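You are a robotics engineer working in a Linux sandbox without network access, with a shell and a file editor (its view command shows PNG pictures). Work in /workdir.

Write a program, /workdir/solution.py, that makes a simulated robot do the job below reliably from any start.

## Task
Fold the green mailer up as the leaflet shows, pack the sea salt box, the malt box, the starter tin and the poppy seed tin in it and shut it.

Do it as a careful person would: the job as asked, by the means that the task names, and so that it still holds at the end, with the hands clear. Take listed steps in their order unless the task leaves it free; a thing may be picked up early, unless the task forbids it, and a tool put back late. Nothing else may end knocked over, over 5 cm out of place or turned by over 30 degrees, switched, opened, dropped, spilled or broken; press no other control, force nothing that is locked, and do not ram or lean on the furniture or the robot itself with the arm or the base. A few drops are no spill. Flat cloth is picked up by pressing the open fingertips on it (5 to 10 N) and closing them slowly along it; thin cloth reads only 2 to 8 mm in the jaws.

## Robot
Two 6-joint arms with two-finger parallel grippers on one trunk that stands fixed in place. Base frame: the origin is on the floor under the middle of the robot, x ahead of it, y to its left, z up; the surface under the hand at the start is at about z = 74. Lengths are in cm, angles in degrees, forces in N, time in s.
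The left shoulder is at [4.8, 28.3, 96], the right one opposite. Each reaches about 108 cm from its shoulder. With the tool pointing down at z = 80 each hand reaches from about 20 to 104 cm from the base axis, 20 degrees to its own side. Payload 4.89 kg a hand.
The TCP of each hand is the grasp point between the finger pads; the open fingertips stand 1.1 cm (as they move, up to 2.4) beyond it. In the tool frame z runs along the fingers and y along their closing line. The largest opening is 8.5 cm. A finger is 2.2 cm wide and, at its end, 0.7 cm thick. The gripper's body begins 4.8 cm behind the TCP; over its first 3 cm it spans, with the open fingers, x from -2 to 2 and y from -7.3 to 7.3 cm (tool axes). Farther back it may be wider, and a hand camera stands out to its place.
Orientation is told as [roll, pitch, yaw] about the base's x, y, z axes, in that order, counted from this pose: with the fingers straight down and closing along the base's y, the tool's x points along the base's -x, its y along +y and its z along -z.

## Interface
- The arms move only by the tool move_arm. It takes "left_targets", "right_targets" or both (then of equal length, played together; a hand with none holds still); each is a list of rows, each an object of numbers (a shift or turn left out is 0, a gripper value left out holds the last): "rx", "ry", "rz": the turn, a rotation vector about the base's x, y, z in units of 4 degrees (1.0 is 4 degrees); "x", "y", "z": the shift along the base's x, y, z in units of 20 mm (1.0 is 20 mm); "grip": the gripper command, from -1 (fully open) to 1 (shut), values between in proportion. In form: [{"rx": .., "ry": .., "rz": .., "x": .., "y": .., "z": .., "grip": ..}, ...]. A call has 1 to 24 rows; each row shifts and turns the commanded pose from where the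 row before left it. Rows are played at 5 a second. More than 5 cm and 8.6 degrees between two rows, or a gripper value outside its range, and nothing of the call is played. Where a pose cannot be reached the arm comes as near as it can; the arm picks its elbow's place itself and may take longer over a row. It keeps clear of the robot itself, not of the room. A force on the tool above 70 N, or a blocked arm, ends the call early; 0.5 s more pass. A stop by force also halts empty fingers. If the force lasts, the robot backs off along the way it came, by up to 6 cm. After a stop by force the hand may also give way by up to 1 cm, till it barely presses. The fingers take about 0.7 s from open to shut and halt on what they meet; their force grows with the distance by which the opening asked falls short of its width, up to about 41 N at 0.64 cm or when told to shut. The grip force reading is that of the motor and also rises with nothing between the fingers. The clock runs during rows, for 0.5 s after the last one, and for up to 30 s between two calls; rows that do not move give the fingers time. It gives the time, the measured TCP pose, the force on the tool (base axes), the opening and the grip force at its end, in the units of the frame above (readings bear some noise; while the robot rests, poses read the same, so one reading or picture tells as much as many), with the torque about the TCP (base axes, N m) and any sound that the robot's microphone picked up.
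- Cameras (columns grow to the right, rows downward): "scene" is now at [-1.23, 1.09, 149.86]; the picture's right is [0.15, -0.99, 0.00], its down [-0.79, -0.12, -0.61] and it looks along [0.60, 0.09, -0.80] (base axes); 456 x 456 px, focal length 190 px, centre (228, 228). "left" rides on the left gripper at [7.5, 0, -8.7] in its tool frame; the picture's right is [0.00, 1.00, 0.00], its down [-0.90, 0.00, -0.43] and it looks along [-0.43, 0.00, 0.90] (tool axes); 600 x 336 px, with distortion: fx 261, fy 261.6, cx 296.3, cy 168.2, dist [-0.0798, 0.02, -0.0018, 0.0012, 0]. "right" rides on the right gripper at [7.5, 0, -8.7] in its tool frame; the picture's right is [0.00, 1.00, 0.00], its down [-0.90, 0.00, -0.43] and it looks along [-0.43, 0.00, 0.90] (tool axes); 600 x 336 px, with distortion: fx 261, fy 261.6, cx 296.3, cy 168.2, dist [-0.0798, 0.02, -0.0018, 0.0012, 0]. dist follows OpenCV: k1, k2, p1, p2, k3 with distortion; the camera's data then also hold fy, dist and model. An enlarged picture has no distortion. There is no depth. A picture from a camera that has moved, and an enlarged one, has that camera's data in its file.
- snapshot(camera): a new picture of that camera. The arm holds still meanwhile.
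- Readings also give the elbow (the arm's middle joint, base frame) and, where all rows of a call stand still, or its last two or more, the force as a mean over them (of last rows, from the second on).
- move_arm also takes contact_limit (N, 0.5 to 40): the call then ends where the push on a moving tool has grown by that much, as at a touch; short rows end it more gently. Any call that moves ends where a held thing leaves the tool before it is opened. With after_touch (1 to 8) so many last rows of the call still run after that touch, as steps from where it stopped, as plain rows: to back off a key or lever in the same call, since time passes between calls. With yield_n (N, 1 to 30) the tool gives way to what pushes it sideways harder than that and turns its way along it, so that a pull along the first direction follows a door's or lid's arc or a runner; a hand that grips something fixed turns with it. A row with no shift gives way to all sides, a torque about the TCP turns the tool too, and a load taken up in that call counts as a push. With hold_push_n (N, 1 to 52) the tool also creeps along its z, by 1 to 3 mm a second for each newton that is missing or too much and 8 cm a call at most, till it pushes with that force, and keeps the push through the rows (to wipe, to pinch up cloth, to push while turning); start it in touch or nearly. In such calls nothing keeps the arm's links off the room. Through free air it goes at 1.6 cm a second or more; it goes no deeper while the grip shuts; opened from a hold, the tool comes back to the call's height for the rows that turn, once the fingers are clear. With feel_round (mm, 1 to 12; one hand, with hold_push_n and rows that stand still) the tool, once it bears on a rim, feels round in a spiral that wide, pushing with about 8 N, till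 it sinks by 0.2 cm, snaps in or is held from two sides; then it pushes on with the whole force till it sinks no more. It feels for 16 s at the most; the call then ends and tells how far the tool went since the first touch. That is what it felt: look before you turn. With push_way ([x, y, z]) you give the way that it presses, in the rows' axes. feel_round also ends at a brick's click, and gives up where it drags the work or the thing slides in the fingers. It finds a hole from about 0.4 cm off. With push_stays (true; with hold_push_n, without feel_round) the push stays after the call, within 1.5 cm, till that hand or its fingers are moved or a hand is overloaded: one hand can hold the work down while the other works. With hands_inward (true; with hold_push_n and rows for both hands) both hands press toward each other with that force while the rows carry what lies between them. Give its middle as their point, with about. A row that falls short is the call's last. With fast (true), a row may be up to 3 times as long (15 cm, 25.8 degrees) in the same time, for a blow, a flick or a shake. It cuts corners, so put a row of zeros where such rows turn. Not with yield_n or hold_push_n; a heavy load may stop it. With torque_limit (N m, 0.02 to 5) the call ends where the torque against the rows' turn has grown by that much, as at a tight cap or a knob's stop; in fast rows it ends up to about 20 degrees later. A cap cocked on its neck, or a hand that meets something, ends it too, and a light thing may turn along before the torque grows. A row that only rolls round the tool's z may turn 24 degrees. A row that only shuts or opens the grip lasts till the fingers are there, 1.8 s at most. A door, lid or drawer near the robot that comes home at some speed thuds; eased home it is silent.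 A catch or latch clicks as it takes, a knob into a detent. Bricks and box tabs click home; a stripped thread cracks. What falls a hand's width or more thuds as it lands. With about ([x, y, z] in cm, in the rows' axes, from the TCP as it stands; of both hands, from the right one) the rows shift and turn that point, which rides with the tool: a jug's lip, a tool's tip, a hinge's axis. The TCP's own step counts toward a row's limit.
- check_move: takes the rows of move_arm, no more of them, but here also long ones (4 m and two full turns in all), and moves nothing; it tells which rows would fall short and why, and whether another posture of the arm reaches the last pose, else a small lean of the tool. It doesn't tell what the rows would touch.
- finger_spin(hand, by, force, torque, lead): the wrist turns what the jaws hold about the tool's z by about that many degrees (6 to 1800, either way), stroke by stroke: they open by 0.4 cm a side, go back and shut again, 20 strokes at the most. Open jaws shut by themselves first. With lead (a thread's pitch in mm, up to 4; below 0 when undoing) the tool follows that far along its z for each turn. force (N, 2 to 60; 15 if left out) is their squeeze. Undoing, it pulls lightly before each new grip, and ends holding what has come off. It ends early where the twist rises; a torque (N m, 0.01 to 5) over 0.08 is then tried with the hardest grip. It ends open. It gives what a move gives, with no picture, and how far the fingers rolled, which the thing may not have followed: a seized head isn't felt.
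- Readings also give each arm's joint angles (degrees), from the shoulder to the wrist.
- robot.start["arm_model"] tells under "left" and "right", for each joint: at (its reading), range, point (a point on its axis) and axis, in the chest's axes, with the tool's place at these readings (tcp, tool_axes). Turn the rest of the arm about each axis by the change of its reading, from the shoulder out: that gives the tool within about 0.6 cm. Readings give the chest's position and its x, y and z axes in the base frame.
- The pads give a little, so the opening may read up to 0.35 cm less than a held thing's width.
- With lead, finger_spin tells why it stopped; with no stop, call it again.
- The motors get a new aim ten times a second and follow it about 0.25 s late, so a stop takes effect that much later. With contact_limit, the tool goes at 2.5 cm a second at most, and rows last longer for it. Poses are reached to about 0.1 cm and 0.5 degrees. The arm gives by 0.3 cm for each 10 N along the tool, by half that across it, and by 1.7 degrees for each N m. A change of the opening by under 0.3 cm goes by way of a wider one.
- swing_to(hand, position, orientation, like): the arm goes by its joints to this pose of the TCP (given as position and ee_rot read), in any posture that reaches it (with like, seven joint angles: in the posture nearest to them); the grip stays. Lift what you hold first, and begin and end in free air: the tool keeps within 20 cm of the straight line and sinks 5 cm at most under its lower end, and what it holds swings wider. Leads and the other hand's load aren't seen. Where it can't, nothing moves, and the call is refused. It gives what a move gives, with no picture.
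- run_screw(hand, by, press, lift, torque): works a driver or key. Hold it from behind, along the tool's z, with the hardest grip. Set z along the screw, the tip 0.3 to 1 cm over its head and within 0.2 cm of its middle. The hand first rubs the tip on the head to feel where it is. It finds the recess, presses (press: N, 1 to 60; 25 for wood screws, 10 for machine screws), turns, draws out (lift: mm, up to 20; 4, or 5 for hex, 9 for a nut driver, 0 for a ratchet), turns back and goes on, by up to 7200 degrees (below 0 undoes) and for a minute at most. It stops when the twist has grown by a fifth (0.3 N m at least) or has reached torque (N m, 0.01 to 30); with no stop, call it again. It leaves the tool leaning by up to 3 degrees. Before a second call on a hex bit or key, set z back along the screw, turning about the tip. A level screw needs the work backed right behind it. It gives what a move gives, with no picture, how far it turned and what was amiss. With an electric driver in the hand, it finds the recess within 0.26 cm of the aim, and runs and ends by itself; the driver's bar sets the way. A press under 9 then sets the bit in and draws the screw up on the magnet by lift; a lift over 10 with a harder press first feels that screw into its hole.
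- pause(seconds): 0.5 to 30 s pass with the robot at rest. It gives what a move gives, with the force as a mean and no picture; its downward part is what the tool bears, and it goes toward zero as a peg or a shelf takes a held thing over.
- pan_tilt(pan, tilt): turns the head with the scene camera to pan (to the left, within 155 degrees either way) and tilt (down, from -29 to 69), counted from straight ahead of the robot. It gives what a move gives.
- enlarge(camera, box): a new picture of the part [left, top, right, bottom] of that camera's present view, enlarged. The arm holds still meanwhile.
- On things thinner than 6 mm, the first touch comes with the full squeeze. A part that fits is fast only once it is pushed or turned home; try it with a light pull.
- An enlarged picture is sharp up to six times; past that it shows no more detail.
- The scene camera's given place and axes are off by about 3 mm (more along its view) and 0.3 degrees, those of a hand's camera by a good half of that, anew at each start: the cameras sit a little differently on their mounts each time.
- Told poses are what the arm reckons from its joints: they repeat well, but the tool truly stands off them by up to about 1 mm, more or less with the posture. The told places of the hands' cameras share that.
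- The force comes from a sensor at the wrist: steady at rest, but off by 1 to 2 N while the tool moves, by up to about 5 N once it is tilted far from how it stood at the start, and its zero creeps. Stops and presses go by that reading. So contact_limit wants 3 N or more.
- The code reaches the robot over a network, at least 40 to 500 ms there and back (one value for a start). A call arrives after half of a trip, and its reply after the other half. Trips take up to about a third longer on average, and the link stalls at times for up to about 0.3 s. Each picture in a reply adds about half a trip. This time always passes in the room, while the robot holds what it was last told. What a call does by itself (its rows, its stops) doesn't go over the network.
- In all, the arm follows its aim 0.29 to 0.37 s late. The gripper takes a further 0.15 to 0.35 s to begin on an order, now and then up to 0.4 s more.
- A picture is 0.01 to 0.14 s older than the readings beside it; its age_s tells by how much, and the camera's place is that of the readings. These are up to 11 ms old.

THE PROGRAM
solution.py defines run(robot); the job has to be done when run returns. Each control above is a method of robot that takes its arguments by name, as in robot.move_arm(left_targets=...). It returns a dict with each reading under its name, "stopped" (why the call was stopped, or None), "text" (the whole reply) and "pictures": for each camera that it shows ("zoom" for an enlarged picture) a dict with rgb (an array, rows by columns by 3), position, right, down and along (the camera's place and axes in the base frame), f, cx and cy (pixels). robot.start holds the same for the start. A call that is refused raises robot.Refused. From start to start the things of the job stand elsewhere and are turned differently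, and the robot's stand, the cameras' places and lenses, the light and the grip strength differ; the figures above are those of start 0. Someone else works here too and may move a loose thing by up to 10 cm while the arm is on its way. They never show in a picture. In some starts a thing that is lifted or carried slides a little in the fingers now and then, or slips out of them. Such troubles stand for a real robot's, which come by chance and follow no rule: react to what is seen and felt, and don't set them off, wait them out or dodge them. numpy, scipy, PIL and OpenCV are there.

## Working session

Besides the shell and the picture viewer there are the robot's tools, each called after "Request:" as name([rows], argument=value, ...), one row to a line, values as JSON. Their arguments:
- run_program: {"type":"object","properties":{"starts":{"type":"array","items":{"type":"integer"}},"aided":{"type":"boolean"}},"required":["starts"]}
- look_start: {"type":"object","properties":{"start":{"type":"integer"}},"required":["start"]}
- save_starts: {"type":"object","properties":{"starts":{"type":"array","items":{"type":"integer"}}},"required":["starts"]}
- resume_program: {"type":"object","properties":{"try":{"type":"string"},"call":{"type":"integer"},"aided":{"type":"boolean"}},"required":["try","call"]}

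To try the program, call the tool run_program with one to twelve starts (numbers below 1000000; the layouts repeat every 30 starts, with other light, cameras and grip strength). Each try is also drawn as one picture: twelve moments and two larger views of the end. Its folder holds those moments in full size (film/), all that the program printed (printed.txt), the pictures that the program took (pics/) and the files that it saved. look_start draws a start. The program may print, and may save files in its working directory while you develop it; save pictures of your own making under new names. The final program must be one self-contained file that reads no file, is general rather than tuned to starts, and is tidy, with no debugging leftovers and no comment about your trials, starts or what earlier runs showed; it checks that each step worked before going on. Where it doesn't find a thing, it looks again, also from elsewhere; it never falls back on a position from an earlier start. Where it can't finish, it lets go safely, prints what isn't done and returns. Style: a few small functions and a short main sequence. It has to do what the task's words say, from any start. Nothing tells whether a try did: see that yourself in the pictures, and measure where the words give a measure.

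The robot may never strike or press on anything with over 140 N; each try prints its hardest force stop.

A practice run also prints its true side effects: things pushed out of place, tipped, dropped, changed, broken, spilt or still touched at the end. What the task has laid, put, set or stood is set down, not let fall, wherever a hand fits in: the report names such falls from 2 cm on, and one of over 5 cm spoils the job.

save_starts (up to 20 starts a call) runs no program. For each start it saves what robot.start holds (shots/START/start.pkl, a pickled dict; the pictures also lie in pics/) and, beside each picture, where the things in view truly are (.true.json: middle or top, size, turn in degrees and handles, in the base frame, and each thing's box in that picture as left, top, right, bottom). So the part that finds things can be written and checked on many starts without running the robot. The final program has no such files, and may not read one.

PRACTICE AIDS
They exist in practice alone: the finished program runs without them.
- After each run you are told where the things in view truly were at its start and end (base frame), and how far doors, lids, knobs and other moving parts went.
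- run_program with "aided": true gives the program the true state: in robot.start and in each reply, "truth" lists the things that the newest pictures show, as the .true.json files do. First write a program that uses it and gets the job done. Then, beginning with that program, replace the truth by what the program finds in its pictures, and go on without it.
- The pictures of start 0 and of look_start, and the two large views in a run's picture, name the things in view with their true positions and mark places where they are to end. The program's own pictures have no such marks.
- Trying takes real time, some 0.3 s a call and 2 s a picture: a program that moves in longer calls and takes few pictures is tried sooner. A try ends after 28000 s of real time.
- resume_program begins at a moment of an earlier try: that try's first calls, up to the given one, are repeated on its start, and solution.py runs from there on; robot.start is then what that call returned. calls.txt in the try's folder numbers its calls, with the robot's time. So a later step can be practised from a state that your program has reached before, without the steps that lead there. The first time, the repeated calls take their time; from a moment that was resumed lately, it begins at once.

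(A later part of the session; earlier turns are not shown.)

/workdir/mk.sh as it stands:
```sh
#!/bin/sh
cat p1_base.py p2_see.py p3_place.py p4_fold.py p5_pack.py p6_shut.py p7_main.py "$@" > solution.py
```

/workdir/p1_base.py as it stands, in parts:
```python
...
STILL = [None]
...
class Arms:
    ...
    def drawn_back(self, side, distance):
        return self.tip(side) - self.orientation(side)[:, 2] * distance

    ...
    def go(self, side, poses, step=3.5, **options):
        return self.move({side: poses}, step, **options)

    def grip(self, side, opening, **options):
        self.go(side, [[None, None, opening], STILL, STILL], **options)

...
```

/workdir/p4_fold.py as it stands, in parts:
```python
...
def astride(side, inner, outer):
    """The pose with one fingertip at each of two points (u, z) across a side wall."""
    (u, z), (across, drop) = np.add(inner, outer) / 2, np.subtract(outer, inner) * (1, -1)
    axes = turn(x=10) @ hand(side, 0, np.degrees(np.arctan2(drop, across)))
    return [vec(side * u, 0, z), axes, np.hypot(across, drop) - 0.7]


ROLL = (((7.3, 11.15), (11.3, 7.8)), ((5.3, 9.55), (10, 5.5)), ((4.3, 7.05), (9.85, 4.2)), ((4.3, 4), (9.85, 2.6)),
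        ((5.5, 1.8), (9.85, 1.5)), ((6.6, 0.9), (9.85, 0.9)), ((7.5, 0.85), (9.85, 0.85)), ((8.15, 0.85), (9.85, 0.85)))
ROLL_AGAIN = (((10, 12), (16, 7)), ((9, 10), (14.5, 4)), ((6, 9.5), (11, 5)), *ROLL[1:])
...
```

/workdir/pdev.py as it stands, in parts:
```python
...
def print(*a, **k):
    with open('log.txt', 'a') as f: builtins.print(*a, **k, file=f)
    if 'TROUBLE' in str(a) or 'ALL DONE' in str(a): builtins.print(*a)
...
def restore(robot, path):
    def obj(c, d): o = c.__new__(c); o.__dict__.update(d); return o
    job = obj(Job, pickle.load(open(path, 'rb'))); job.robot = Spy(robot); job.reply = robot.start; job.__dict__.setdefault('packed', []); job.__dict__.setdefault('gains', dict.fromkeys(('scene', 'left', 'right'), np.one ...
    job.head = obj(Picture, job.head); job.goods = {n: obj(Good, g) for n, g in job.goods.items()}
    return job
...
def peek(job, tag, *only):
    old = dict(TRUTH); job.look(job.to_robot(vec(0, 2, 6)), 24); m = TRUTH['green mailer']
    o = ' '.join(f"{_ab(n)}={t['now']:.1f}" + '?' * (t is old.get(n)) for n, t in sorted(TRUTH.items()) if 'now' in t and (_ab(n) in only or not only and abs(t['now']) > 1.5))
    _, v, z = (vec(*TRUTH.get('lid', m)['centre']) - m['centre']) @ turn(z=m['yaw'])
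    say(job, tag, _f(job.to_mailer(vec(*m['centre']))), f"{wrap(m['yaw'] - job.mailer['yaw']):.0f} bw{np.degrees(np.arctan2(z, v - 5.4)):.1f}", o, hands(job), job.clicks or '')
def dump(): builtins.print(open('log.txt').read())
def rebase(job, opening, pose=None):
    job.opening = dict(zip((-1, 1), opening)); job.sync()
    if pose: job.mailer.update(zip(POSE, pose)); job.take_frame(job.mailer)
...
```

```bash
cd /workdir && cat p5_pack.py p6_shut.py
```

```text
# ---------------------------------------------------------------- packing

OVER_WALL = 10.5   # high enough for a thing that has slid in the fingers


def choose_slot(job, side, good):
    """The lowest place in the tray where a thing stands firmly and the fingers have room."""
    v, u = np.mgrid[-6:6:0.1, -9:9:0.1]
    heights = np.full(u.shape, 2 * HALF_CARD)
    for corners in job.packed:
        heights = np.maximum(heights, corners[:, 2].max() * draw(u.shape, [hull((corners[:, :2] + (9, 6)) * 10)]))

    def area(across, along):
        return np.ones((int(10 * along) | 1, int(10 * across) | 1))

    length, width, _ = good.size
    level = np.maximum(cv2.dilate(heights, area(width + 0.3, length + 0.3)),
                       cv2.dilate(heights, area(width + 2.6, 2.4)) - 0.3)
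    unsteady = cv2.erode(heights, area(1.6, 1.6)) < level - 0.4
    cramped = (abs(u) > np.where(level < 1, 2.85, 3.35)) | (abs(v - 0.4) > 1.5)
    best = (level + 1.5 * unsteady + 99 * cramped - 0.1 * abs(u) - 0.01 * side * u + 0.3 * abs(v - 0.4)).argmin()
    return vec(u.flat[best], v.flat[best], level.flat[best])


def carry_in(job, side, name, grasp):
    """Take the held thing low over the table, then over the side wall and down. Tell whether it may be in the tray."""
    _, lean, width = grasp
    travel(job, side, [vec(23 * side, -1, CARRY_HEIGHT), leaning(-90, lean), 0], carrying=True)
    if not holds(job, side, width):
        return False
    observe(job)
    point = choose_slot(job, side, job.goods[name]) + (0, 0, GRIP_HEIGHT)
    beside, above = vec(17 * side, -1, OVER_WALL), vec(point[0], point[1] - 0.7, OVER_WALL)
    job.go(side, [[beside, leaning(-90, lean)], above], 2.5, carrying=True)
    if holds(job, side, width):
        job.go(side, [point + (0, -0.1, 1.2)], 0.4, carrying=True, contact_limit=8)
    if holds(job, side, width) and job.tip(side)[2] > point[2] + 2.5:
        job.go(side, [above, beside], 2.5, carrying=True)
        set_aside(job, side, name, grasp, area_round(job.mailer, FOLDED))
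        return False
    put_down(job, side, point, width)
    return True


def in_tray(job, good):
    return good is not None and np.all(abs(job.to_mailer(good.centre)) < (8, 5, 5))


def find_in_tray(job, side, name):
    """Look into the tray for a thing, from one place after another."""
    job.go(side, [np.maximum(job.tip(side), (-99, -99, 10))])
    for u, v in ((2, 0.5), (0, 3)):
        job.go(side, [[vec(side * u, v, 11), leaning(-90, 8), 8.5]])
        picture = job.look_from(side)
        seen = [find_good(picture, name, TABLE + level, job.to_robot(vec(0, 0, level)), 9) for level in (0.3, 2.2)]
        seen = [good for good in seen if in_tray(job, good)]
        if seen:
            return min(seen, key=lambda good: good.misfit)
    return None


def pack_good(job, name):
    """Bring a thing into the tray, and return it as it is seen to lie there."""
    inside = None
    for _ in range(8):
        job.park()
        observe(job)
        if in_tray(job, inside):
            return inside
        survey(job, [name])
        if in_tray(job, job.goods[name]):
            return job.goods[name]
        side = side_of(job, name)
        grasp = pick_up(job, side, name)
        inside = None
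        if grasp and not suits_tray(job.goods[name], *grasp[1:]):
            set_aside(job, side, name, grasp, area_round(job.mailer, FOLDED))
        elif grasp and carry_in(job, side, name, grasp):
            inside = find_in_tray(job, side, name)
        travel(job, side, [vec(27 * side, -8, 14), hand(side), 0])
    raise Trouble(f'the {name} could not be packed')


def pack_goods(job):
    """Stand the boxes on the tray's floor and the tins on the boxes."""
    for name in list(COLOURS)[len(job.packed):]:
        good = pack_good(job, name)
        job.packed.append(job.to_mailer(good.corners))
        del job.goods[name]


# ---------------------------------------------------------------- shutting

def on_lid(tilt, u, inward, along):
    """A point given from the lid's hinge, when the lid leans forward by tilt."""
    return vec(u, 5.95, 6.22) + turn(x=tilt) @ (0, -inward, along)


def round_lid(side, u, inner, outer, along, tilt=-5):
    """The pose with one fingertip before the lid and one behind it, coming in from the side.

    The hand is kept steep, so that the forearm stays clear of the table when the lid comes down.
    """
    return [on_lid(tilt, side * u, (inner + outer) / 2, along), turn(x=tilt) @ hand(side, 90, 43), max(0, inner - outer)]


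def behind_wing(side, angle):
    """One finger turns the wing in, while the other goes behind the lid to squeeze against."""
    (cos, sin), radius = cos_sin(angle), blend(angle, (100, 170), (3.6, 2.8))
    inner = radius * sin - 0.2 * cos - blend(angle, (80, 100), (0.7, 0))
    outer = blend(angle, (40, 75, 120, 160), (min(inner, 1.5), -1, -0.8, -0.15))
    return round_lid(side, 8.2 + radius * cos + blend(angle, (0, 60), (0, 0.75)) + 0.15 * sin, inner, outer, 5.7)


def fold_wing(job, side, beyond):
    point, axes, _ = behind_wing(side, -10)
    job.go(side, [[point + (7 * side, 0, 4), axes, 0], point + (4 * side, 2, 2), point + (0, 1.5, 0)])
    job.go(side, [behind_wing(side, angle) for angle in range(-10, beyond + 1, 10)], 1.2)


def fold_wings(job):
    """Fold both wings in, and keep hold of the lid and its right wing."""
    job.park()
    observe(job)
    job.go(-1, [[vec(-24, 2, 22), hand(-1, 90, 45), 5], round_lid(-1, 13, 2.5, -2.5, 14.5),
                round_lid(-1, 5.2, 2.5, -2.5, 6.8)])
    pinch(job, -1, 0.3)
    fold_wing(job, 1, 170)
    pinch(job, 1, 0.7)
    job.grip(-1, 4)
    job.go(-1, [job.drawn_back(-1, 11)])
    fold_wing(job, -1, 160)
    job.go(-1, [behind_wing(-1, angle) for angle in range(160, 74, -10)], 1.2)
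    job.go(-1, [job.drawn_back(-1, 6)])
    job.mailer.update({('wing', -1): 88, ('wing', 1): 172})
    check(observe(job, ('wing', -1))[0] > 75, 'the left wing does not stay in')
    check(np.linalg.norm(job.tip(1) - behind_wing(1, 170)[0]) < 1.5, 'the lid has slid in the jaws')


def behind_flap(tilt, angle):
    (cos, sin), radius = cos_sin(tilt + angle), blend(angle, (60, 104), (3.8, 3))
    axes = hand(-1, 0, 25, blend(tilt + angle, (50, 160), (-5, -35)))
    return against(on_lid(tilt, 4.5, 0, 10.45) + radius * vec(0, -sin, cos), (0, cos, sin), axes)


def behind_lid(tilt):
    cos, sin = cos_sin(tilt)
    return against(on_lid(tilt, -1, 0, 8.5), (0, cos, sin), hand(-1, 0, 25, -5))


def tuck_flap(job):
    """Lower the lid with one hand while the other steers the flap in behind the front wall."""
    def holding(tilt):
        return round_lid(1, 6.2, 0.55, -0.15, 5.7, tilt)[:2]

    job.go(1, [holding(tilt) for tilt in range(0, 51, 10)], 1)
    point, axes, _ = behind_flap(50, -10)
    job.go(-1, [[vec(-20, -2, 22), axes, 0], point + (0, 1, 3), point])
    job.go(-1, [behind_flap(50, angle) for angle in (*range(0, 121, 10), 125)], 1)
    tilts = range(53, 66, 3)
    job.move({-1: [behind_flap(tilt, 125) for tilt in tilts], 1: [holding(tilt) for tilt in tilts]}, 1)
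    job.go(-1, [job.tip(-1) + (0, -2.5, 1), job.tip(-1) + (0, -2, 5.5), behind_lid(52), behind_lid(64)], 1.5)
    job.grip(1, 1.6)
    job.go(1, [job.drawn_back(1, 9)], 1.5)


def lid_gap(job):
    """How far the lid's front stands above the walls, seen from the side between the open jaws."""
    job.go(1, [[vec(24, -1, 12), hand(1, 90, 45), 8.5], vec(22, -1, 5)])
    picture = job.look_from(1)
    job.go(1, [vec(24, -1, 12)])
    v, z = np.meshgrid(np.arange(-4.5, -2.5, 0.1), np.arange(4, 16, 0.1))
    green = shows_card(picture, job.to_robot(np.stack([0 * v + 8.2, v, z], -1))).mean(1) > 0.5
    check(green[:15].any(), 'the shut mailer is not seen')
    return z[green].max() - 6.6


def shut_lid(job):
    tuck_flap(job)
    for force in (6, 9, 12):
        job.go(-1, [behind_lid(tilt) for tilt in range(66, 91, 3)], 1)
        job.go(-1, [job.tip(-1) - (0, 0, 1.5)], 0.2, contact_limit=force)
        job.go(-1, [job.tip(-1) + (0, 0, 5)], 0.5)
        stand_by(job)
        job.mailer.update({'back': 90, 'front': 85, 'lid': 91, 'flap': 88, ('wing', 1): 100})
        observe(job)
        if lid_gap(job) < 0.6:
            return stand_by(job)
        job.go(-1, [vec(-18, 0, 20), behind_lid(30)])
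    raise Trouble('the lid does not stay shut')
```

```bash
cd /workdir && tail -32 runs/113_start474/log.txt; sed -n 240,262p runs/113_start474/calls.txt | cut -c1-260; ls runs/113_start474 runs/113_start474/film
```

```text
   stop: stopped in row 2 (left hand): the held thing left the tool
284s #141 observe [72.5 -1.3 -88.2] e[0.0 0.3]-0 back=45/46
   stop: stopped in row 2 (left hand): the held thing left the tool
327s #159 observe [72.3 -1.3 -88.6] e[0.1 0.2]0 back=94/93
327s #159 SAVED fold_back_wall
350s #167 pinch w0.32 g18
356s #171 observe [77.5 -1.3 -88.4] e[-0.1 0.2]1 front=93/90
356s #172 observe [77.3 -1.3 -88.4] e[-0.1 0.0]1
356s #172 SAVED fold_front_wall
369s #177 observe [77.4 -1.4 -88.5] e[-0.0 0.0]0 back=80/80 LBE=100/82
381s #182 observe [77.4 -1.4 -88.4] e[-0.0 0.0]1 back=82/82 LFE=80/88
392s #185 pinch w0.27 g17
397s #189 observe [77.4 -1.4 -88.5] e[-0.0 0.0]1
397s #189 SAVED hand-1
413s #194 observe [77.5 -1.3 -88.2] e[-0.0 0.1]-0 back=79/79 RBE=82/82
425s #199 observe [77.4 -1.3 -88.2] e[0.0 0.0]-0 back=80/80 RFE=104/87
425s #200 observe [77.4 -1.3 -88.2] e[0.0 0.0]-0 back=80/80
449s #209 observe [77.4 -1.4 -88.6] e[0.1 0.0]-1 back=87/90 RO=91/89
466s #216 sprung_open False err [0.09 0.01] -0.6 | BW=87 FW=89 LBE=82 LFE=88 RBE=90 RFE=90 RIW=101 ROW=90 RWT=78
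472s #219 press_wall_top clicks 2
481s #222 pinch w0.32 g17
486s #226 observe [77.6 -1.4 -88.7] e[0.1 0.1]0
486s #226 SAVED hand1
486s #227 observe [77.6 -1.4 -88.6] e[0.1 0.1]0 back=87/87
509s #236 observe [77.6 -1.4 -89.5] e[0.0 0.1]-1 back=91/91 LO=95/90
   stop: stopped in row 24 (left hand): the held thing left the tool
526s #243 sprung_open False err [0.03 0.00] -0.5 | BW=90 FW=89 LBE=90 LFE=90 LIW=110 LOW=90 LWT=69 RBE=90 RFE=90 RIW=98 ROW=90 RWT=82
532s #246 press_wall_top clicks 0
536s #249 press_wall_top clicks 0
556s #256 sprung_open True err [3.23 0.08] -1.5 | BW=90 FW=88 LBE=66 LFE=88 LIW=37 LOW=-15 LWT=6 RBE=90 RFE=90 RIW=98 ROW=90 RWT=83
556s #259 TROUBLE fold_side_walls the mailer is not folded as it should be l[-22.1 0.0 11.0] F[-0 1 -1] w0.4 r[5.1 -5.4 3.7] F[-0 -1 5] w0.3
err [3.23 0.08] -1.5 | BW=90 FW=88 LBE=66 LFE=88 LIW=37 LOW=-15 LWT=6 RBE=90 RFE=90 RIW=98 ROW=90 RWT=83
240 522.3 s move_arm
241 523.5 s move_arm
242 525.8 s move_arm
243 526.0 s enlarge
244 528.4 s move_arm
245 530.7 s move_arm
246 531.7 s move_arm
247 533.0 s move_arm
248 535.2 s move_arm
249 536.2 s move_arm
250 541.9 s move_arm
251 547.5 s move_arm
252 549.4 s move_arm
253 552.4 s move_arm
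254 553.7 s move_arm
255 556.5 s move_arm
256 556.8 s enlarge
257 557.2 s enlarge
258 557.7 s enlarge
259 558.6 s enlarge
260 559.2 s enlarge
261 561.2 s move_arm
262 563.6 s move_arm
runs/113_start474:
calls.txt
film
film.png
job_calibrate.pkl
job_fold_back_wall.pkl
job_fold_front_wall.pkl
job_hand-1.pkl
job_hand1.pkl
job_place_blank.pkl
log.txt
pics
printed.txt
solution.py

runs/113_start474/film:
00_0s.png
01_24s.png
02_53s.png
03_79s.png
04_108s.png
05_140s.png
06_178s.png
07_235s.png
08_293s.png
09_388s.png
10_481s.png
11_569s.png
```

```bash
cd /workdir && cat > main.py <<'EOF'
def run(robot):
    job = restore(robot, '/workdir/runs/113_start474/job_hand1.pkl')
    rebase(job, (0, 0), (77.6, -1.4, -89.5))
    side = -1
    K = ('LOW', 'LWT', 'LIW', 'LBE', 'LFE', 'BW')
    peek(job, 'start', *K)
    for tips in ROLL_AGAIN:
        job.go(side, [astride(side, *tips), STILL], 0.6, yielding=True)
        peek(job, str(tips), *K)
    job.go(side, [[None, None, 0], *[STILL] * 4], yielding=True)
    peek(job, 'squeezed', *K)
    job.grip(side, 3, yielding=True)
    peek(job, 'opened', *K)
    for i in range(4):
        job.go(side, [job.drawn_back(side, 2)])
        peek(job, 'back', *K)
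    dump()
EOF
./mk.sh pdev.py main.py
```

```text
(no output)
```

Request:
resume_program(try="113_start474", call=249, aided=true)

```text
start 474: the program ran to its end; ended at 571 s after 33 calls; force stops 0; side effects: kit box front is still touched; picture: runs/114_start474/film.png
truly, at the start (base frame, cm): green mailer middle [87.2, 2.8, 74.1], turned 71.0 degrees; sea salt box middle [87.1, 32.6, 74.9], turned 88.0 degrees; green mailer inside top [86.8, 2.9, 74.3], turned 71.0 degrees; malt box middle [74.9, -23.4, 74.9], turned -82.0 degrees; starter tin middle [70.0, 31.5, 74.9], turned 13.0 degrees; poppy seed tin middle [88.7, -35.2, 74.9], turned 128.0 degrees; green mailer left inner wall middle [80.8, -15.2, 74.1], turned to 0.0 degrees (shut 90.0, open 0.0); green mailer left back ear middle [75.5, -5.1, 74.1], turned to 0.0 degrees (shut 90.0, open 0.0); green mailer left lid wing middle [67.9, -1.4, 74.1], turned to 0.0 degrees (shut 90.0, open 0.0); green mailer left wall top middle [81.9, -12.1, 74.1], turned to 0.0 degrees (shut 90.0, open 0.0); green mailer left outer wall middle [83.0, -8.9, 74.1], turned to -0.0 degrees (shut 90.0, open 0.0); green mailer tuck flap middle [63.9, 11.0, 74.1], turned to -0.0 degrees (shut 90.0, open 0.0); green mailer left front ear middle [91.2, -10.7, 74.1], turned to -0.0 degrees (shut 90.0, open 0.0); green mailer lid middle [71.4, 8.4, 74.1], turned to -0.0 degrees (shut 90.0, open 0.0); green mailer back wall middle [79.2, 5.6, 74.1], turned to -0.0 degrees (shut 90.0, open 0.0); green mailer right lid wing middle [74.8, 18.3, 74.1], turned to 0.0 degrees (shut 90.0, open 0.0)
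truly, at the end (base frame, cm): green mailer middle [77.6, -1.4, 74.2], turned -89.0 degrees; sea salt box middle [87.1, 32.6, 74.9], turned 88.0 degrees; green mailer inside top [78.0, -1.4, 74.3], turned -89.0 degrees; malt box middle [70.6, -30.4, 74.9], turned -1.0 degrees; starter tin middle [70.0, 31.5, 74.9], turned 13.0 degrees; poppy seed tin middle [88.7, -35.2, 74.9], turned 128.0 degrees; green mailer left wall top middle [77.5, 7.7, 80.4], turned to 75.4 degrees (shut 90.0, open 0.0); green mailer right front ear middle [74.7, -10.4, 77.2], turned to 89.5 degrees (shut 90.0, open 0.0); green mailer front wall middle [72.1, -1.5, 77.2], turned to 88.1 degrees (shut 90.0, open 0.0); green mailer right wall top middle [77.8, -10.4, 80.3], turned to 81.8 degrees (shut 90.0, open 0.0); green mailer right inner wall middle [77.8, -10.0, 77.4], turned to 97.5 degrees (shut 90.0, open 0.0); green mailer right outer wall middle [77.8, -10.7, 77.2], turned to 89.6 degrees (shut 90.0, open 0.0); green mailer left lid wing middle [82.8, 9.2, 85.5], turned to 1.1 degrees (shut 90.0, open 0.0); green mailer left inner wall middle [77.4, 7.3, 77.4], turned to 103.8 degrees (shut 90.0, open 0.0); green mailer left front ear middle [74.3, 7.6, 77.2], turned to 89.5 degrees (shut 90.0, open 0.0); green mailer left outer wall middle [77.4, 8.0, 77.2], turned to 89.7 degrees (shut 90.0, open 0.0)
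truly, parts that move: green mailer left inner wall turns from 90 (shut) to 0 (open) degrees: 0 at the start, 0 to 110.5 on the way, 103.8 at the end; green mailer left back ear turns from 90 (shut) to 0 (open) degrees: 0 at the start, -66.2 to 157.4 on the way, 89.5 at the end; green mailer left lid wing turns from 90 (shut) to 0 (open) degrees: 0 at the start, 0 to 8.6 on the way, 1.1 at the end; green mailer left wall top turns from 90 (shut) to 0 (open) degrees: 0 at the start, -0.6 to 99 on the way, 75.4 at the end; green mailer left outer wall turns from 90 (shut) to 0 (open) degrees: -0 at the start, -0.3 to 90.3 on the way, 89.7 at the end; green mailer tuck flap turns from 90 (shut) to 0 (open) degrees: -0 at the start, -0 to 2.1 on the way, 1.2 at the end; green mailer left front ear turns from 90 (shut) to 0 (open) degrees: -0 at the start, -0 to 168.8 on the way, 89.5 at the end; green mailer lid turns from 90 (shut) to 0 (open) degrees: -0 at the start, -0.1 to 7.1 on the way, 1 at the end
l[-12.9 0.0 9.6] F[1 -0 -1] w7.1 r[5.1 -5.5 3.5] F[0 -0 1] w0.3 2
542s #5 ((9, 10), (14.5, 4)) [0.0 0.0 0.2] 0 bw180.0 LBE=89.5 LFE=89.5 LIW=108.7 LOW=89.8 LWT=69.6 l[-11.7 -0.0 7.1] F[1 -1 -1] w7.5 r[5.1 -5.5 3.5] F[-0 -1 1] w0.3 2
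545s #7 ((6, 9.5), (11, 5)) [0.0 0.0 0.2] 0 bw180.0 LBE=89.5 LFE=89.5 LIW=108.6 LOW=89.8 LWT=69.6 l[-8.5 -0.0 7.3] F[1 -1 -1] w6.0 r[5.1 -5.5 3.5] F[-0 -1 2] w0.3 2
546s #9 ((5.3, 9.55), (10, 5.5)) [0.0 0.0 0.2] 0 bw180.0 LBE=89.5 LFE=89.5 LIW=108.5 LOW=89.8 LWT=69.6 l[-7.6 -0.0 7.5] F[0 -1 -1] w5.5 r[5.1 -5.5 3.5] F[-0 -1 1] w0.3 2
549s #11 ((4.3, 7.05), (9.85, 4.2)) [0.0 0.0 0.2] 0 bw180.0 LBE=89.4 LFE=89.4 LIW=64.8 LOW=89.1 LWT=54.6 l[-7.0 0.0 5.7] F[-1 -0 -1] w5.5 r[5.1 -5.5 3.5] F[1 -2 1] w0.3 2
551s #13 ((4.3, 4), (9.85, 2.6)) [0.0 0.0 0.2] 0 bw180.0 LBE=89.4 LFE=89.4 LIW=67.5 LOW=88.8 LWT=58.3 l[-7.1 -0.0 3.4] F[-1 -1 1] w5.1 r[5.1 -5.5 3.5] F[0 -1 0] w0.3 2
553s #15 ((5.5, 1.8), (9.85, 1.5)) [0.0 0.0 0.2] 0 bw180.0 LBE=89.5 LFE=89.4 LIW=80.1 LOW=89.5 LWT=70.4 l[-7.6 -0.0 1.8] F[-2 -0 2] w3.7 r[5.2 -5.5 3.5] F[2 -1 0] w0.3 2
555s #17 ((6.6, 0.9), (9.85, 0.9)) [0.0 0.0 0.2] 0 bw180.0 LBE=89.6 LFE=89.6 LIW=90.1 LOW=90.1 LWT=75.1 l[-8.3 -0.0 1.0] F[-2 -1 2] w2.5 r[5.2 -5.5 3.5] F[2 -1 0] w0.3 2
557s #19 ((7.5, 0.85), (9.85, 0.85)) [0.0 0.0 0.2] 0 bw180.0 LBE=89.5 LFE=89.5 LIW=98.9 LOW=89.5 LWT=73.2 l[-8.6 0.0 0.9] F[-1 -0 2] w1.8 r[5.1 -5.5 3.5] F[2 -1 1] w0.3 2
559s #21 ((8.15, 0.85), (9.85, 0.85)) [0.0 0.0 0.2] 0 bw180.0 LBE=89.5 LFE=89.5 LIW=108.8 LOW=89.9 LWT=69.4 l[-9.0 0.0 1.0] F[-0 -1 2] w1.1 r[5.1 -5.4 3.5] F[0 -1 1] w0.3 2
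562s #23 squeezed [0.0 0.0 0.2] 0 bw180.0 LBE=89.6 LFE=89.7 LIW=110.5 LOW=90.1 LWT=69.5 l[-9.0 0.0 1.0] F[-2 -1 3] w0.9 r[5.1 -5.5 3.5] F[2 -1 0] w0.3 2
565s #25 opened [0.0 0.0 0.2] 0 bw180.0 LBE=89.5 LFE=89.5 LIW=104.6 LOW=89.7 LWT=74.4 l[-8.9 -0.0 0.9] F[-0 -0 0] w3.0 r[5.1 -5.5 3.5] F[0 -1 2] w0.3 2
566s #27 back [0.0 0.0 0.2] 0 bw180.0 LBE=89.5 LFE=89.5 LIW=104.3 LOW=89.7 LWT=74.7 l[-9.0 -0.3 2.8] F[0 -1 0] w3.0 r[5.1 -5.5 3.5] F[-0 -0 1] w0.3 2
568s #29 back [0.0 0.0 0.2] 0 bw180.0 LBE=89.5 LFE=89.5 LIW=104.1 LOW=89.7 LWT=75.0 l[-9.0 -0.7 4.8] F[-0 -1 -0] w3.0 r[5.1 -5.5 3.5] F[-1 -0 2] w0.3 2
569s #31 back [0.0 0.0 0.2] 0 bw180.0 LBE=89.5 LFE=89.5 LIW=103.9 LOW=89.7 LWT=75.2 l[-9.0 -1.0 6.8] F[0 -0 0] w3.0 r[5.1 -5.5 3.5] F[0 -1 2] w0.3 2
570s #33 back [0.0 0.0 0.2] 0 bw180.0 LBE=89.5? LFE=89.5 LIW=103.8 LOW=89.7 LWT=75.3 l[-8.9 -1.4 8.8] F[0 -1 -0] w3.0 r[5.1 -5.5 3.5] F[-1 -1 2] w0.3 2
```

```bash
cd /workdir && cat > main.py <<'EOF'
def run(robot):
    job = restore(robot, '/workdir/runs/113_start474/job_hand1.pkl')
    rebase(job, (1.0, 0), (77.6, -1.4, -89.5))
    side = -1
    job.clicks = 0
    K = ('LOW', 'LWT', 'LIW', 'LBE', 'LFE', 'BW')
    peek(job, 'start', *K)
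    job.go(side, [[None, None, 0], *[STILL] * 4], yielding=True)
    peek(job, 'squeezed', *K)
    job.grip(side, 3, yielding=True)
    peek(job, 'opened', *K)
    for i in range(4):
        job.go(side, [job.drawn_back(side, 2)])
        peek(job, 'back', *K)
    dump()
EOF
./mk.sh pdev.py main.py
```

```text
(no output)
```

Request:
resume_program(try="113_start474", call=251, aided=true)

```text
start 474: the program crashed; ended at 555 s after 6 calls; force stops 0; side effects: kit box front is still touched; kit box left side is still touched; kit box left inner is still touched; kit box left roll is still touched; picture: runs/115_start474/film.png
truly, at the start (base frame, cm): green mailer middle [87.2, 2.8, 74.1], turned 71.0 degrees; sea salt box middle [87.1, 32.6, 74.9], turned 88.0 degrees; green mailer inside top [86.8, 2.9, 74.3], turned 71.0 degrees; malt box middle [74.9, -23.4, 74.9], turned -82.0 degrees; starter tin middle [70.0, 31.5, 74.9], turned 13.0 degrees; poppy seed tin middle [88.7, -35.2, 74.9], turned 128.0 degrees; green mailer left inner wall middle [80.8, -15.2, 74.1], turned to 0.0 degrees (shut 90.0, open 0.0); green mailer left back ear middle [75.5, -5.1, 74.1], turned to 0.0 degrees (shut 90.0, open 0.0); green mailer left lid wing middle [67.9, -1.4, 74.1], turned to 0.0 degrees (shut 90.0, open 0.0); green mailer left wall top middle [81.9, -12.1, 74.1], turned to 0.0 degrees (shut 90.0, open 0.0); green mailer left outer wall middle [83.0, -8.9, 74.1], turned to -0.0 degrees (shut 90.0, open 0.0); green mailer tuck flap middle [63.9, 11.0, 74.1], turned to -0.0 degrees (shut 90.0, open 0.0); green mailer left front ear middle [91.2, -10.7, 74.1], turned to -0.0 degrees (shut 90.0, open 0.0); green mailer lid middle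 [71.4, 8.4, 74.1], turned to -0.0 degrees (shut 90.0, open 0.0); green mailer back wall middle [79.2, 5.6, 74.1], turned to -0.0 degrees (shut 90.0, open 0.0); green mailer right lid wing middle [74.8, 18.3, 74.1], turned to 0.0 degrees (shut 90.0, open 0.0)
truly, at the end (base frame, cm): green mailer middle [77.3, -0.2, 74.7], turned -87.0 degrees; sea salt box middle [87.1, 32.6, 74.9], turned 88.0 degrees; green mailer inside top [77.7, -0.1, 74.8], turned -87.0 degrees; malt box middle [70.6, -30.4, 74.9], turned -1.0 degrees; poppy seed tin middle [88.7, -35.2, 74.9], turned 128.0 degrees; green mailer left inner wall middle [77.0, 7.0, 80.4], turned to 105.9 degrees (shut 90.0, open 0.0); green mailer left outer wall middle [76.9, 9.5, 78.2], turned to 81.0 degrees (shut 90.0, open 0.0); green mailer left front ear middle [73.8, 8.6, 78.1], turned to 88.6 degrees (shut 90.0, open 0.0); green mailer left wall top middle [76.9, 9.7, 81.6], turned to 19.8 degrees (shut 90.0, open 0.0); green mailer right front ear middle [74.6, -9.5, 77.2], turned to 89.5 degrees (shut 90.0, open 0.0); green mailer front wall middle [71.8, -0.6, 77.7], turned to 88.3 degrees (shut 90.0, open 0.0); green mailer right wall top middle [77.8, -9.5, 80.3], turned to 81.8 degrees (shut 90.0, open 0.0); green mailer right inner wall middle [77.7, -8.9, 77.4], turned to 97.5 degrees (shut 90.0, open 0.0); green mailer right outer wall middle [77.8, -9.6, 77.2], turned to 89.6 degrees (shut 90.0, open 0.0); green mailer back wall middle [82.7, -0.1, 77.7], turned to 89.8 degrees (shut 90.0, open 0.0); green mailer right back ear middle [80.8, -9.2, 77.1], turned to 89.5 degrees (shut 90.0, open 0.0)
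truly, parts that move: green mailer left inner wall turns from 90 (shut) to 0 (open) degrees: 0 at the start, 0 to 115.1 on the way, 105.9 at the end; green mailer left back ear turns from 90 (shut) to 0 (open) degrees: 0 at the start, 0 to 0 on the way, 0 at the end; green mailer left lid wing turns from 90 (shut) to 0 (open) degrees: 0 at the start, 0 to 1.1 on the way, 1.1 at the end; green mailer left wall top turns from 90 (shut) to 0 (open) degrees: 0 at the start, 0 to 69.6 on the way, 19.8 at the end; green mailer left outer wall turns from 90 (shut) to 0 (open) degrees: -0 at the start, -0 to 89.8 on the way, 81 at the end; green mailer tuck flap turns from 90 (shut) to 0 (open) degrees: -0 at the start, -0 to -0 on the way, -0 at the end; green mailer left front ear turns from 90 (shut) to 0 (open) degrees: -0 at the start, -0 to 89.5 on the way, 88.6 at the end; green mailer lid turns from 90 (shut) to 0 (open) degrees: -0 at the start, -0 to -0 on the way, -0 at the end
Traceback (most recent call last):
  File "solution.py", line 1604, in run
    job.go(side, [job.drawn_back(side, 2)])
    ~~~~~~^^^^^^^^^^^^^^^^^^^^^^^^^^^^^^^^^
  File "solution.py", line 177, in go
    return self.move({side: poses}, step, **options)
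           ~~~~~~~~~^^^^^^^^^^^^^^^^^^^^^^^^^^^^^^^^
  File "solution.py", line 172, in move
    raise Trouble('a hand did not get to its place')
<run_path>.Trouble: a hand did not get to its place
```

```bash
cd /workdir && cat runs/115_start474/log.txt; ls runs/115_start474/pics; python3 - <<'EOF'
import glob
print(sorted(glob.glob('/workdir/runs/113_start474/pics/*'))[-12:])
EOF
```

```text
0s #1 start [-0.5 0.0 0.1] 0 bw180.0 BW=89.8 LFE=88.6 LIW=114.9 LOW=81.4 LWT=10.1 l[-8.2 0.0 1.8] F[20 -4 17] w5.5 r[4.6 -5.5 3.5] F[-14 3 -2] w0.3 
550s #3 squeezed [-0.5 0.0 0.2] 0 bw180.0 BW=89.8 LFE=88.6 LIW=115.1 LOW=81.9 LWT=10.8 l[-8.2 0.0 1.7] F[19 -2 16] w5.5 r[4.6 -5.4 3.5] F[-14 3 -2] w0.3 
553s #5 opened [-0.6 0.0 0.2] 2 bw180.0 BW=89.8 LFE=88.7 LIW=115.0 LOW=82.5 LWT=11.9 l[-8.2 -0.0 1.6] F[20 -6 14] w5.5 r[4.6 -5.4 3.5] F[-15 4 -2] w0.3 
296_zoom.json
296_zoom.png
298_zoom.json
298_zoom.png
300_zoom.json
300_zoom.png
['/workdir/runs/113_start474/pics/285_zoom.json', '/workdir/runs/113_start474/pics/285_zoom.png', '/workdir/runs/113_start474/pics/299_zoom.json', '/workdir/runs/113_start474/pics/299_zoom.png', '/workdir/runs/113_start474/pics/300_zoom.json', '/workdir/runs/113_start474/pics/300_zoom.png', '/workdir/runs/113_start474/pics/301_zoom.json', '/workdir/runs/113_start474/pics/301_zoom.png', '/workdir/runs/113_start474/pics/302_zoom.json', '/workdir/runs/113_start474/pics/302_zoom.png', '/workdir/runs/113_start474/pics/303_zoom.json', '/workdir/runs/113_start474/pics/303_zoom.png']
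```

View /workdir/runs/115_start474/pics/296_zoom.png

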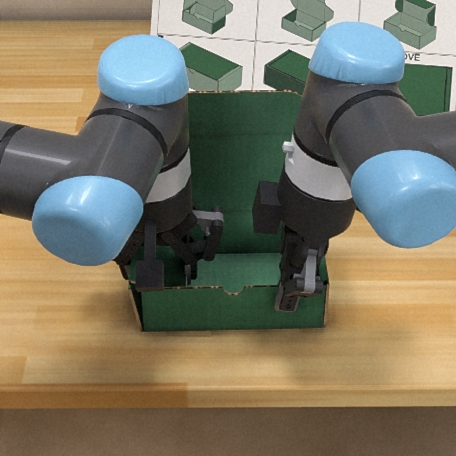

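```bash
cd /workdir && cat > main.py <<'EOF'
def run(robot):
    job = restore(robot, '/workdir/runs/113_start474/job_hand1.pkl')
    rebase(job, (0, 0), (77.6, -1.4, -89.5))
    side = -1
    job.clicks = 0
    K = ('LOW', 'LWT', 'LIW')
    peek(job, 'start', *K)
    for n in range(3):
        for tips in (((7, 8), (10.8, 8)), ((7, 0.85), (10.8, 0.85)), ROLL[-2], ROLL[-1]):
            job.go(side, [astride(side, *tips), STILL], 0.6, yielding=True)
            peek(job, str(tips), *K)
        job.go(side, [[None, None, 0], *[STILL] * 4], yielding=True)
        peek(job, 'squeezed', *K)
        for w in (1.3, 1.7, 3):
            job.grip(side, w, yielding=True)
            peek(job, 'opened', *K)
        job.go(side, [job.drawn_back(side, 7)])
        peek(job, 'back', *K)
    dump()
EOF
./mk.sh pdev.py main.py
```

```text
(no output)
```

Request:
resume_program(try="113_start474", call=249, aided=true)

```text
start 474: the program ran to its end; ended at 596 s after 55 calls; force stops 0; side effects: kit box front is still touched; picture: runs/116_start474/film.png
truly, at the start (base frame, cm): green mailer middle [87.2, 2.8, 74.1], turned 71.0 degrees; sea salt box middle [87.1, 32.6, 74.9], turned 88.0 degrees; green mailer inside top [86.8, 2.9, 74.3], turned 71.0 degrees; malt box middle [74.9, -23.4, 74.9], turned -82.0 degrees; starter tin middle [70.0, 31.5, 74.9], turned 13.0 degrees; poppy seed tin middle [88.7, -35.2, 74.9], turned 128.0 degrees; green mailer left inner wall middle [80.8, -15.2, 74.1], turned to 0.0 degrees (shut 90.0, open 0.0); green mailer left back ear middle [75.5, -5.1, 74.1], turned to 0.0 degrees (shut 90.0, open 0.0); green mailer left lid wing middle [67.9, -1.4, 74.1], turned to 0.0 degrees (shut 90.0, open 0.0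); green mailer left wall top middle [81.9, -12.1, 74.1], turned to 0.0 degrees (shut 90.0, open 0.0); green mailer left outer wall middle [83.0, -8.9, 74.1], turned to -0.0 degrees (shut 90.0, open 0.0); green mailer tuck flap middle [63.9, 11.0, 74.1], turned to -0.0 degrees (shut 90.0, open 0.0); green mailer left front ear middle [91.2, -10.7, 74.1], turned to -0.0 degrees (shut 90.0, open 0.0); green mailer lid middle [71.4, 8.4, 74.1], turned to -0.0 degrees (shut 90.0, open 0.0); green mailer back wall middle [79.2, 5.6, 74.1], turned to -0.0 degrees (shut 90.0, open 0.0); green mailer right lid wing middle [74.8, 18.3, 74.1], turned to 0.0 degrees (shut 90.0, open 0.0)
truly, at the end (base frame, cm): green mailer middle [77.6, -1.4, 74.2], turned -89.0 degrees; sea salt box middle [87.1, 32.6, 74.9], turned 88.0 degrees; green mailer inside top [78.0, -1.4, 74.3], turned -89.0 degrees; malt box middle [70.6, -30.4, 74.9], turned -1.0 degrees; starter tin middle [70.0, 31.5, 74.9], turned 13.0 degrees; poppy seed tin middle [88.7, -35.2, 74.9], turned 128.0 degrees; green mailer left wall top middle [77.5, 7.7, 80.4], turned to 78.0 degrees (shut 90.0, open 0.0); green mailer right front ear middle [74.7, -10.4, 77.2], turned to 89.5 degrees (shut 90.0, open 0.0); green mailer front wall middle [72.1, -1.5, 77.2], turned to 88.1 degrees (shut 90.0, open 0.0); green mailer right wall top middle [77.8, -10.4, 80.3], turned to 81.8 degrees (shut 90.0, open 0.0); green mailer left inner wall middle [77.5, 7.3, 77.4], turned to 101.2 degrees (shut 90.0, open 0.0); green mailer right inner wall middle [77.8, -10.0, 77.4], turned to 97.5 degrees (shut 90.0, open 0.0); green mailer left outer wall middle [77.4, 8.0, 77.2], turned to 89.7 degrees (shut 90.0, open 0.0);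 green mailer left front ear middle [74.3, 7.6, 77.2], turned to 89.5 degrees (shut 90.0, open 0.0); green mailer right outer wall middle [77.8, -10.7, 77.2], turned to 89.6 degrees (shut 90.0, open 0.0); green mailer left lid wing middle [82.8, 9.2, 85.5], turned to 1.0 degrees (shut 90.0, open 0.0)
truly, parts that move: green mailer left inner wall turns from 90 (shut) to 0 (open) degrees: 0 at the start, 0 to 110.1 on the way, 101.2 at the end; green mailer left back ear turns from 90 (shut) to 0 (open) degrees: 0 at the start, 0 to 0 on the way, 0 at the end; green mailer left lid wing turns from 90 (shut) to 0 (open) degrees: 0 at the start, 0 to 1.1 on the way, 1 at the end; green mailer left wall top turns from 90 (shut) to 0 (open) degrees: 0 at the start, 0 to 78 on the way, 78 at the end; green mailer left outer wall turns from 90 (shut) to 0 (open) degrees: -0 at the start, -0 to 90.1 on the way, 89.7 at the end; green mailer tuck flap turns from 90 (shut) to 0 (open) degrees: -0 at the start, -0 to -0 on the way, -0 at the end; green mailer left front ear turns from 90 (shut) to 0 (open) degrees: -0 at the start, -0 to 89.6 on the way, 89.5 at the end; green mailer lid turns from 90 (shut) to 0 (open) degrees: -0 at the start, -0 to -0 on the way, -0 at the end
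0 bw180.0 LIW=103.5 LOW=89.7 LWT=75.6 l[-8.8 -0.0 8.0] F[-0 -1 0] w3.0 r[5.1 -5.5 3.5] F[0 -1 2] w0.3 
562s #23 ((7, 0.85), (10.8, 0.85)) [0.0 0.0 0.2] 0 bw180.0 LIW=103.2 LOW=89.7 LWT=75.9 l[-8.8 -0.0 0.9] F[0 -1 0] w3.0 r[5.1 -5.5 3.5] F[-0 -0 1] w0.3 
563s #25 ((7.5, 0.85), (9.85, 0.85)) [0.0 0.0 0.2] 0 bw180.0 LIW=103.2 LOW=89.7 LWT=76.0 l[-8.7 0.0 0.9] F[-2 -1 0] w1.7 r[5.1 -5.5 3.5] F[1 -1 1] w0.3 
565s #27 ((8.15, 0.85), (9.85, 0.85)) [0.0 0.0 0.2] 0 bw180.0 LIW=102.9 LOW=89.7 LWT=76.2 l[-8.9 0.0 0.8] F[-2 1 0] w1.1 r[5.2 -5.5 3.5] F[2 -2 1] w0.3 
568s #29 squeezed [0.0 0.0 0.2] 0 bw180.0 LIW=103.4 LOW=90.1 LWT=76.9 l[-9.0 0.0 0.9] F[-3 -0 0] w0.9 r[5.2 -5.5 3.5] F[2 -2 1] w0.3 
570s #31 opened [0.0 0.0 0.2] 0 bw180.0 LIW=102.2 LOW=89.7 LWT=77.0 l[-8.9 -0.0 0.9] F[0 -1 -0] w1.3 r[5.1 -5.5 3.5] F[-1 -1 1] w0.3 
572s #33 opened [0.0 0.0 0.2] 0 bw180.0 LIW=102.2 LOW=89.7 LWT=77.0 l[-8.9 -0.0 0.9] F[0 -1 -0] w1.7 r[5.1 -5.5 3.5] F[-1 -1 0] w0.3 
574s #35 opened [0.0 0.0 0.2] 0 bw180.0 LIW=102.1 LOW=89.7 LWT=77.0 l[-8.9 -0.0 0.9] F[0 -1 0] w3.0 r[5.1 -5.5 3.5] F[-1 -1 1] w0.3 
576s #37 back [0.0 0.0 0.2] 0 bw180.0 LIW=102.1 LOW=89.7 LWT=77.0 l[-9.0 -1.2 7.8] F[-0 -1 -0] w3.0 r[5.1 -5.4 3.5] F[-0 -1 1] w0.3 
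578s #39 ((7, 8), (10.8, 8)) [0.0 0.0 0.2] 0 bw180.0 LIW=102.1 LOW=89.7 LWT=77.0 l[-8.8 -0.0 8.0] F[0 -1 -0] w3.0 r[5.1 -5.5 3.5] F[-1 -1 2] w0.3 
582s #41 ((7, 0.85), (10.8, 0.85)) [0.0 0.0 0.2] 0 bw180.0 LIW=102.1 LOW=89.7 LWT=77.0 l[-8.8 -0.0 0.9] F[-0 -1 0] w3.0 r[5.1 -5.5 3.5] F[-0 -0 1] w0.3 
584s #43 ((7.5, 0.85), (9.85, 0.85)) [0.0 0.0 0.2] 0 bw180.0 LIW=102.0 LOW=89.7 LWT=77.1 l[-8.7 0.0 0.9] F[-1 -0 0] w1.7 r[5.1 -5.5 3.5] F[1 -1 0] w0.3 
586s #45 ((8.15, 0.85), (9.85, 0.85)) [0.0 0.0 0.2] 0 bw180.0 LIW=102.0 LOW=89.7 LWT=77.2 l[-9.0 -0.0 0.9] F[-1 -0 0] w1.1 r[5.1 -5.5 3.5] F[1 -1 1] w0.3 
588s #47 squeezed [0.0 0.0 0.2] 0 bw180.0 LIW=102.5 LOW=90.1 LWT=77.8 l[-9.0 0.0 1.0] F[-2 -0 0] w0.9 r[5.2 -5.5 3.5] F[3 -1 1] w0.3 
590s #49 opened [0.0 0.0 0.2] 0 bw180.0 LIW=101.2 LOW=89.7 LWT=78.0 l[-8.9 0.0 0.9] F[0 -1 0] w1.3 r[5.1 -5.5 3.5] F[-0 -1 1] w0.3 
592s #51 opened [0.0 0.0 0.2] 0 bw180.0 LIW=101.2 LOW=89.7 LWT=78.0 l[-8.9 0.0 0.9] F[0 -1 0] w1.7 r[5.1 -5.5 3.5] F[-0 -1 2] w0.3 
594s #53 opened [0.0 0.0 0.2] 0 bw180.0 LIW=101.2 LOW=89.7 LWT=78.0 l[-8.9 -0.0 0.9] F[-0 -1 0] w3.0 r[5.1 -5.5 3.5] F[1 -1 2] w0.3 
596s #55 back [0.0 0.0 0.2] 0 bw180.0 LIW=101.2 LOW=89.7 LWT=78.0 l[-9.0 -1.2 7.8] F[0 -0 -0] w3.0 r[5.1 -5.4 3.5] F[1 -0 0] w0.3
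```

```bash
cd /workdir && cut -c1-200 runs/116_start474/log.txt | sed 's/ 0 bw180.0//; s/\[0.0 0.0 0.2\]//' | head -30
```

```text
0s #1 start  LIW=108.9 LOW=89.8 LWT=69.6 l[-9.0 1.0 8.9] F[-0 -1 -0] w0.0 r[5.1 -5.5 3.5] F[0 -0 0] w0.3 
538s #3 ((7, 8), (10.8, 8))  LIW=108.8 LOW=89.8 LWT=69.6 l[-8.9 0.0 8.0] F[-0 -0 0] w3.1 r[5.1 -5.5 3.5] F[-0 -0 0] w0.3 
542s #5 ((7, 0.85), (10.8, 0.85))  LIW=108.7 LOW=89.8 LWT=69.6 l[-8.9 0.0 0.9] F[-0 -1 -0] w3.1 r[5.1 -5.5 3.5] F[-0 -0 1] w0.3 
544s #7 ((7.5, 0.85), (9.85, 0.85))  LIW=108.6 LOW=89.8 LWT=69.6 l[-8.7 0.0 0.9] F[-2 -0 -0] w1.7 r[5.1 -5.5 3.5] F[2 -1 1] w0.3 
546s #9 ((8.15, 0.85), (9.85, 0.85))  LIW=108.6 LOW=89.8 LWT=69.5 l[-8.9 0.0 0.9] F[-2 -0 -0] w1.1 r[5.1 -5.5 3.5] F[1 -2 1] w0.3 
548s #11 squeezed  LIW=110.1 LOW=90.0 LWT=70.0 l[-9.0 0.0 0.9] F[-3 -0 0] w0.9 r[5.2 -5.5 3.5] F[3 -2 1] w0.3 
550s #13 opened  LIW=104.7 LOW=89.7 LWT=74.4 l[-8.9 0.1 0.9] F[-0 -1 -0] w1.3 r[5.1 -5.5 3.5] F[-0 -1 1] w0.3 
552s #15 opened  LIW=104.2 LOW=89.7 LWT=74.9 l[-8.9 -0.0 0.9] F[-0 -1 -0] w1.7 r[5.1 -5.5 3.5] F[-0 -1 1] w0.3 
554s #17 opened  LIW=103.9 LOW=89.7 LWT=75.2 l[-8.9 0.0 0.9] F[-0 -1 -0] w3.0 r[5.1 -5.5 3.5] F[0 -1 1] w0.3 
556s #19 back  LIW=103.7 LOW=89.7 LWT=75.4 l[-9.0 -1.2 7.8] F[-0 -1 -0] w3.0 r[5.1 -5.4 3.5] F[-0 -0 1] w0.3 
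558s #21 ((7, 8), (10.8, 8))  LIW=103.5 LOW=89.7 LWT=75.6 l[-8.8 -0.0 8.0] F[-0 -1 0] w3.0 r[5.1 -5.5 3.5] F[0 -1 2] w0.3 
562s #23 ((7, 0.85), (10.8, 0.85))  LIW=103.2 LOW=89.7 LWT=75.9 l[-8.8 -0.0 0.9] F[0 -1 0] w3.0 r[5.1 -5.5 3.5] F[-0 -0 1] w0.3 
563s #25 ((7.5, 0.85), (9.85, 0.85))  LIW=103.2 LOW=89.7 LWT=76.0 l[-8.7 0.0 0.9] F[-2 -1 0] w1.7 r[5.1 -5.5 3.5] F[1 -1 1] w0.3 
565s #27 ((8.15, 0.85), (9.85, 0.85))  LIW=102.9 LOW=89.7 LWT=76.2 l[-8.9 0.0 0.8] F[-2 1 0] w1.1 r[5.2 -5.5 3.5] F[2 -2 1] w0.3 
568s #29 squeezed  LIW=103.4 LOW=90.1 LWT=76.9 l[-9.0 0.0 0.9] F[-3 -0 0] w0.9 r[5.2 -5.5 3.5] F[2 -2 1] w0.3 
570s #31 opened  LIW=102.2 LOW=89.7 LWT=77.0 l[-8.9 -0.0 0.9] F[0 -1 -0] w1.3 r[5.1 -5.5 3.5] F[-1 -1 1] w0.3 
572s #33 opened  LIW=102.2 LOW=89.7 LWT=77.0 l[-8.9 -0.0 0.9] F[0 -1 -0] w1.7 r[5.1 -5.5 3.5] F[-1 -1 0] w0.3 
574s #35 opened  LIW=102.1 LOW=89.7 LWT=77.0 l[-8.9 -0.0 0.9] F[0 -1 0] w3.0 r[5.1 -5.5 3.5] F[-1 -1 1] w0.3 
576s #37 back  LIW=102.1 LOW=89.7 LWT=77.0 l[-9.0 -1.2 7.8] F[-0 -1 -0] w3.0 r[5.1 -5.4 3.5] F[-0 -1 1] w0.3 
578s #39 ((7, 8), (10.8, 8))  LIW=102.1 LOW=89.7 LWT=77.0 l[-8.8 -0.0 8.0] F[0 -1 -0] w3.0 r[5.1 -5.5 3.5] F[-1 -1 2] w0.3 
582s #41 ((7, 0.85), (10.8, 0.85))  LIW=102.1 LOW=89.7 LWT=77.0 l[-8.8 -0.0 0.9] F[-0 -1 0] w3.0 r[5.1 -5.5 3.5] F[-0 -0 1] w0.3 
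584s #43 ((7.5, 0.85), (9.85, 0.85))  LIW=102.0 LOW=89.7 LWT=77.1 l[-8.7 0.0 0.9] F[-1 -0 0] w1.7 r[5.1 -5.5 3.5] F[1 -1 0] w0.3 
586s #45 ((8.15, 0.85), (9.85, 0.85))  LIW=102.0 LOW=89.7 LWT=77.2 l[-9.0 -0.0 0.9] F[-1 -0 0] w1.1 r[5.1 -5.5 3.5] F[1 -1 1] w0.3 
588s #47 squeezed  LIW=102.5 LOW=90.1 LWT=77.8 l[-9.0 0.0 1.0] F[-2 -0 0] w0.9 r[5.2 -5.5 3.5] F[3 -1 1] w0.3 
590s #49 opened  LIW=101.2 LOW=89.7 LWT=78.0 l[-8.9 0.0 0.9] F[0 -1 0] w1.3 r[5.1 -5.5 3.5] F[-0 -1 1] w0.3 
592s #51 opened  LIW=101.2 LOW=89.7 LWT=78.0 l[-8.9 0.0 0.9] F[0 -1 0] w1.7 r[5.1 -5.5 3.5] F[-0 -1 2] w0.3 
594s #53 opened  LIW=101.2 LOW=89.7 LWT=78.0 l[-8.9 -0.0 0.9] F[-0 -1 0] w3.0 r[5.1 -5.5 3.5] F[1 -1 2] w0.3 
596s #55 back  LIW=101.2 LOW=89.7 LWT=78.0 l[-9.0 -1.2 7.8] F[0 -0 -0] w3.0 r[5.1 -5.4 3.5] F[1 -0 0] w0.3 
```

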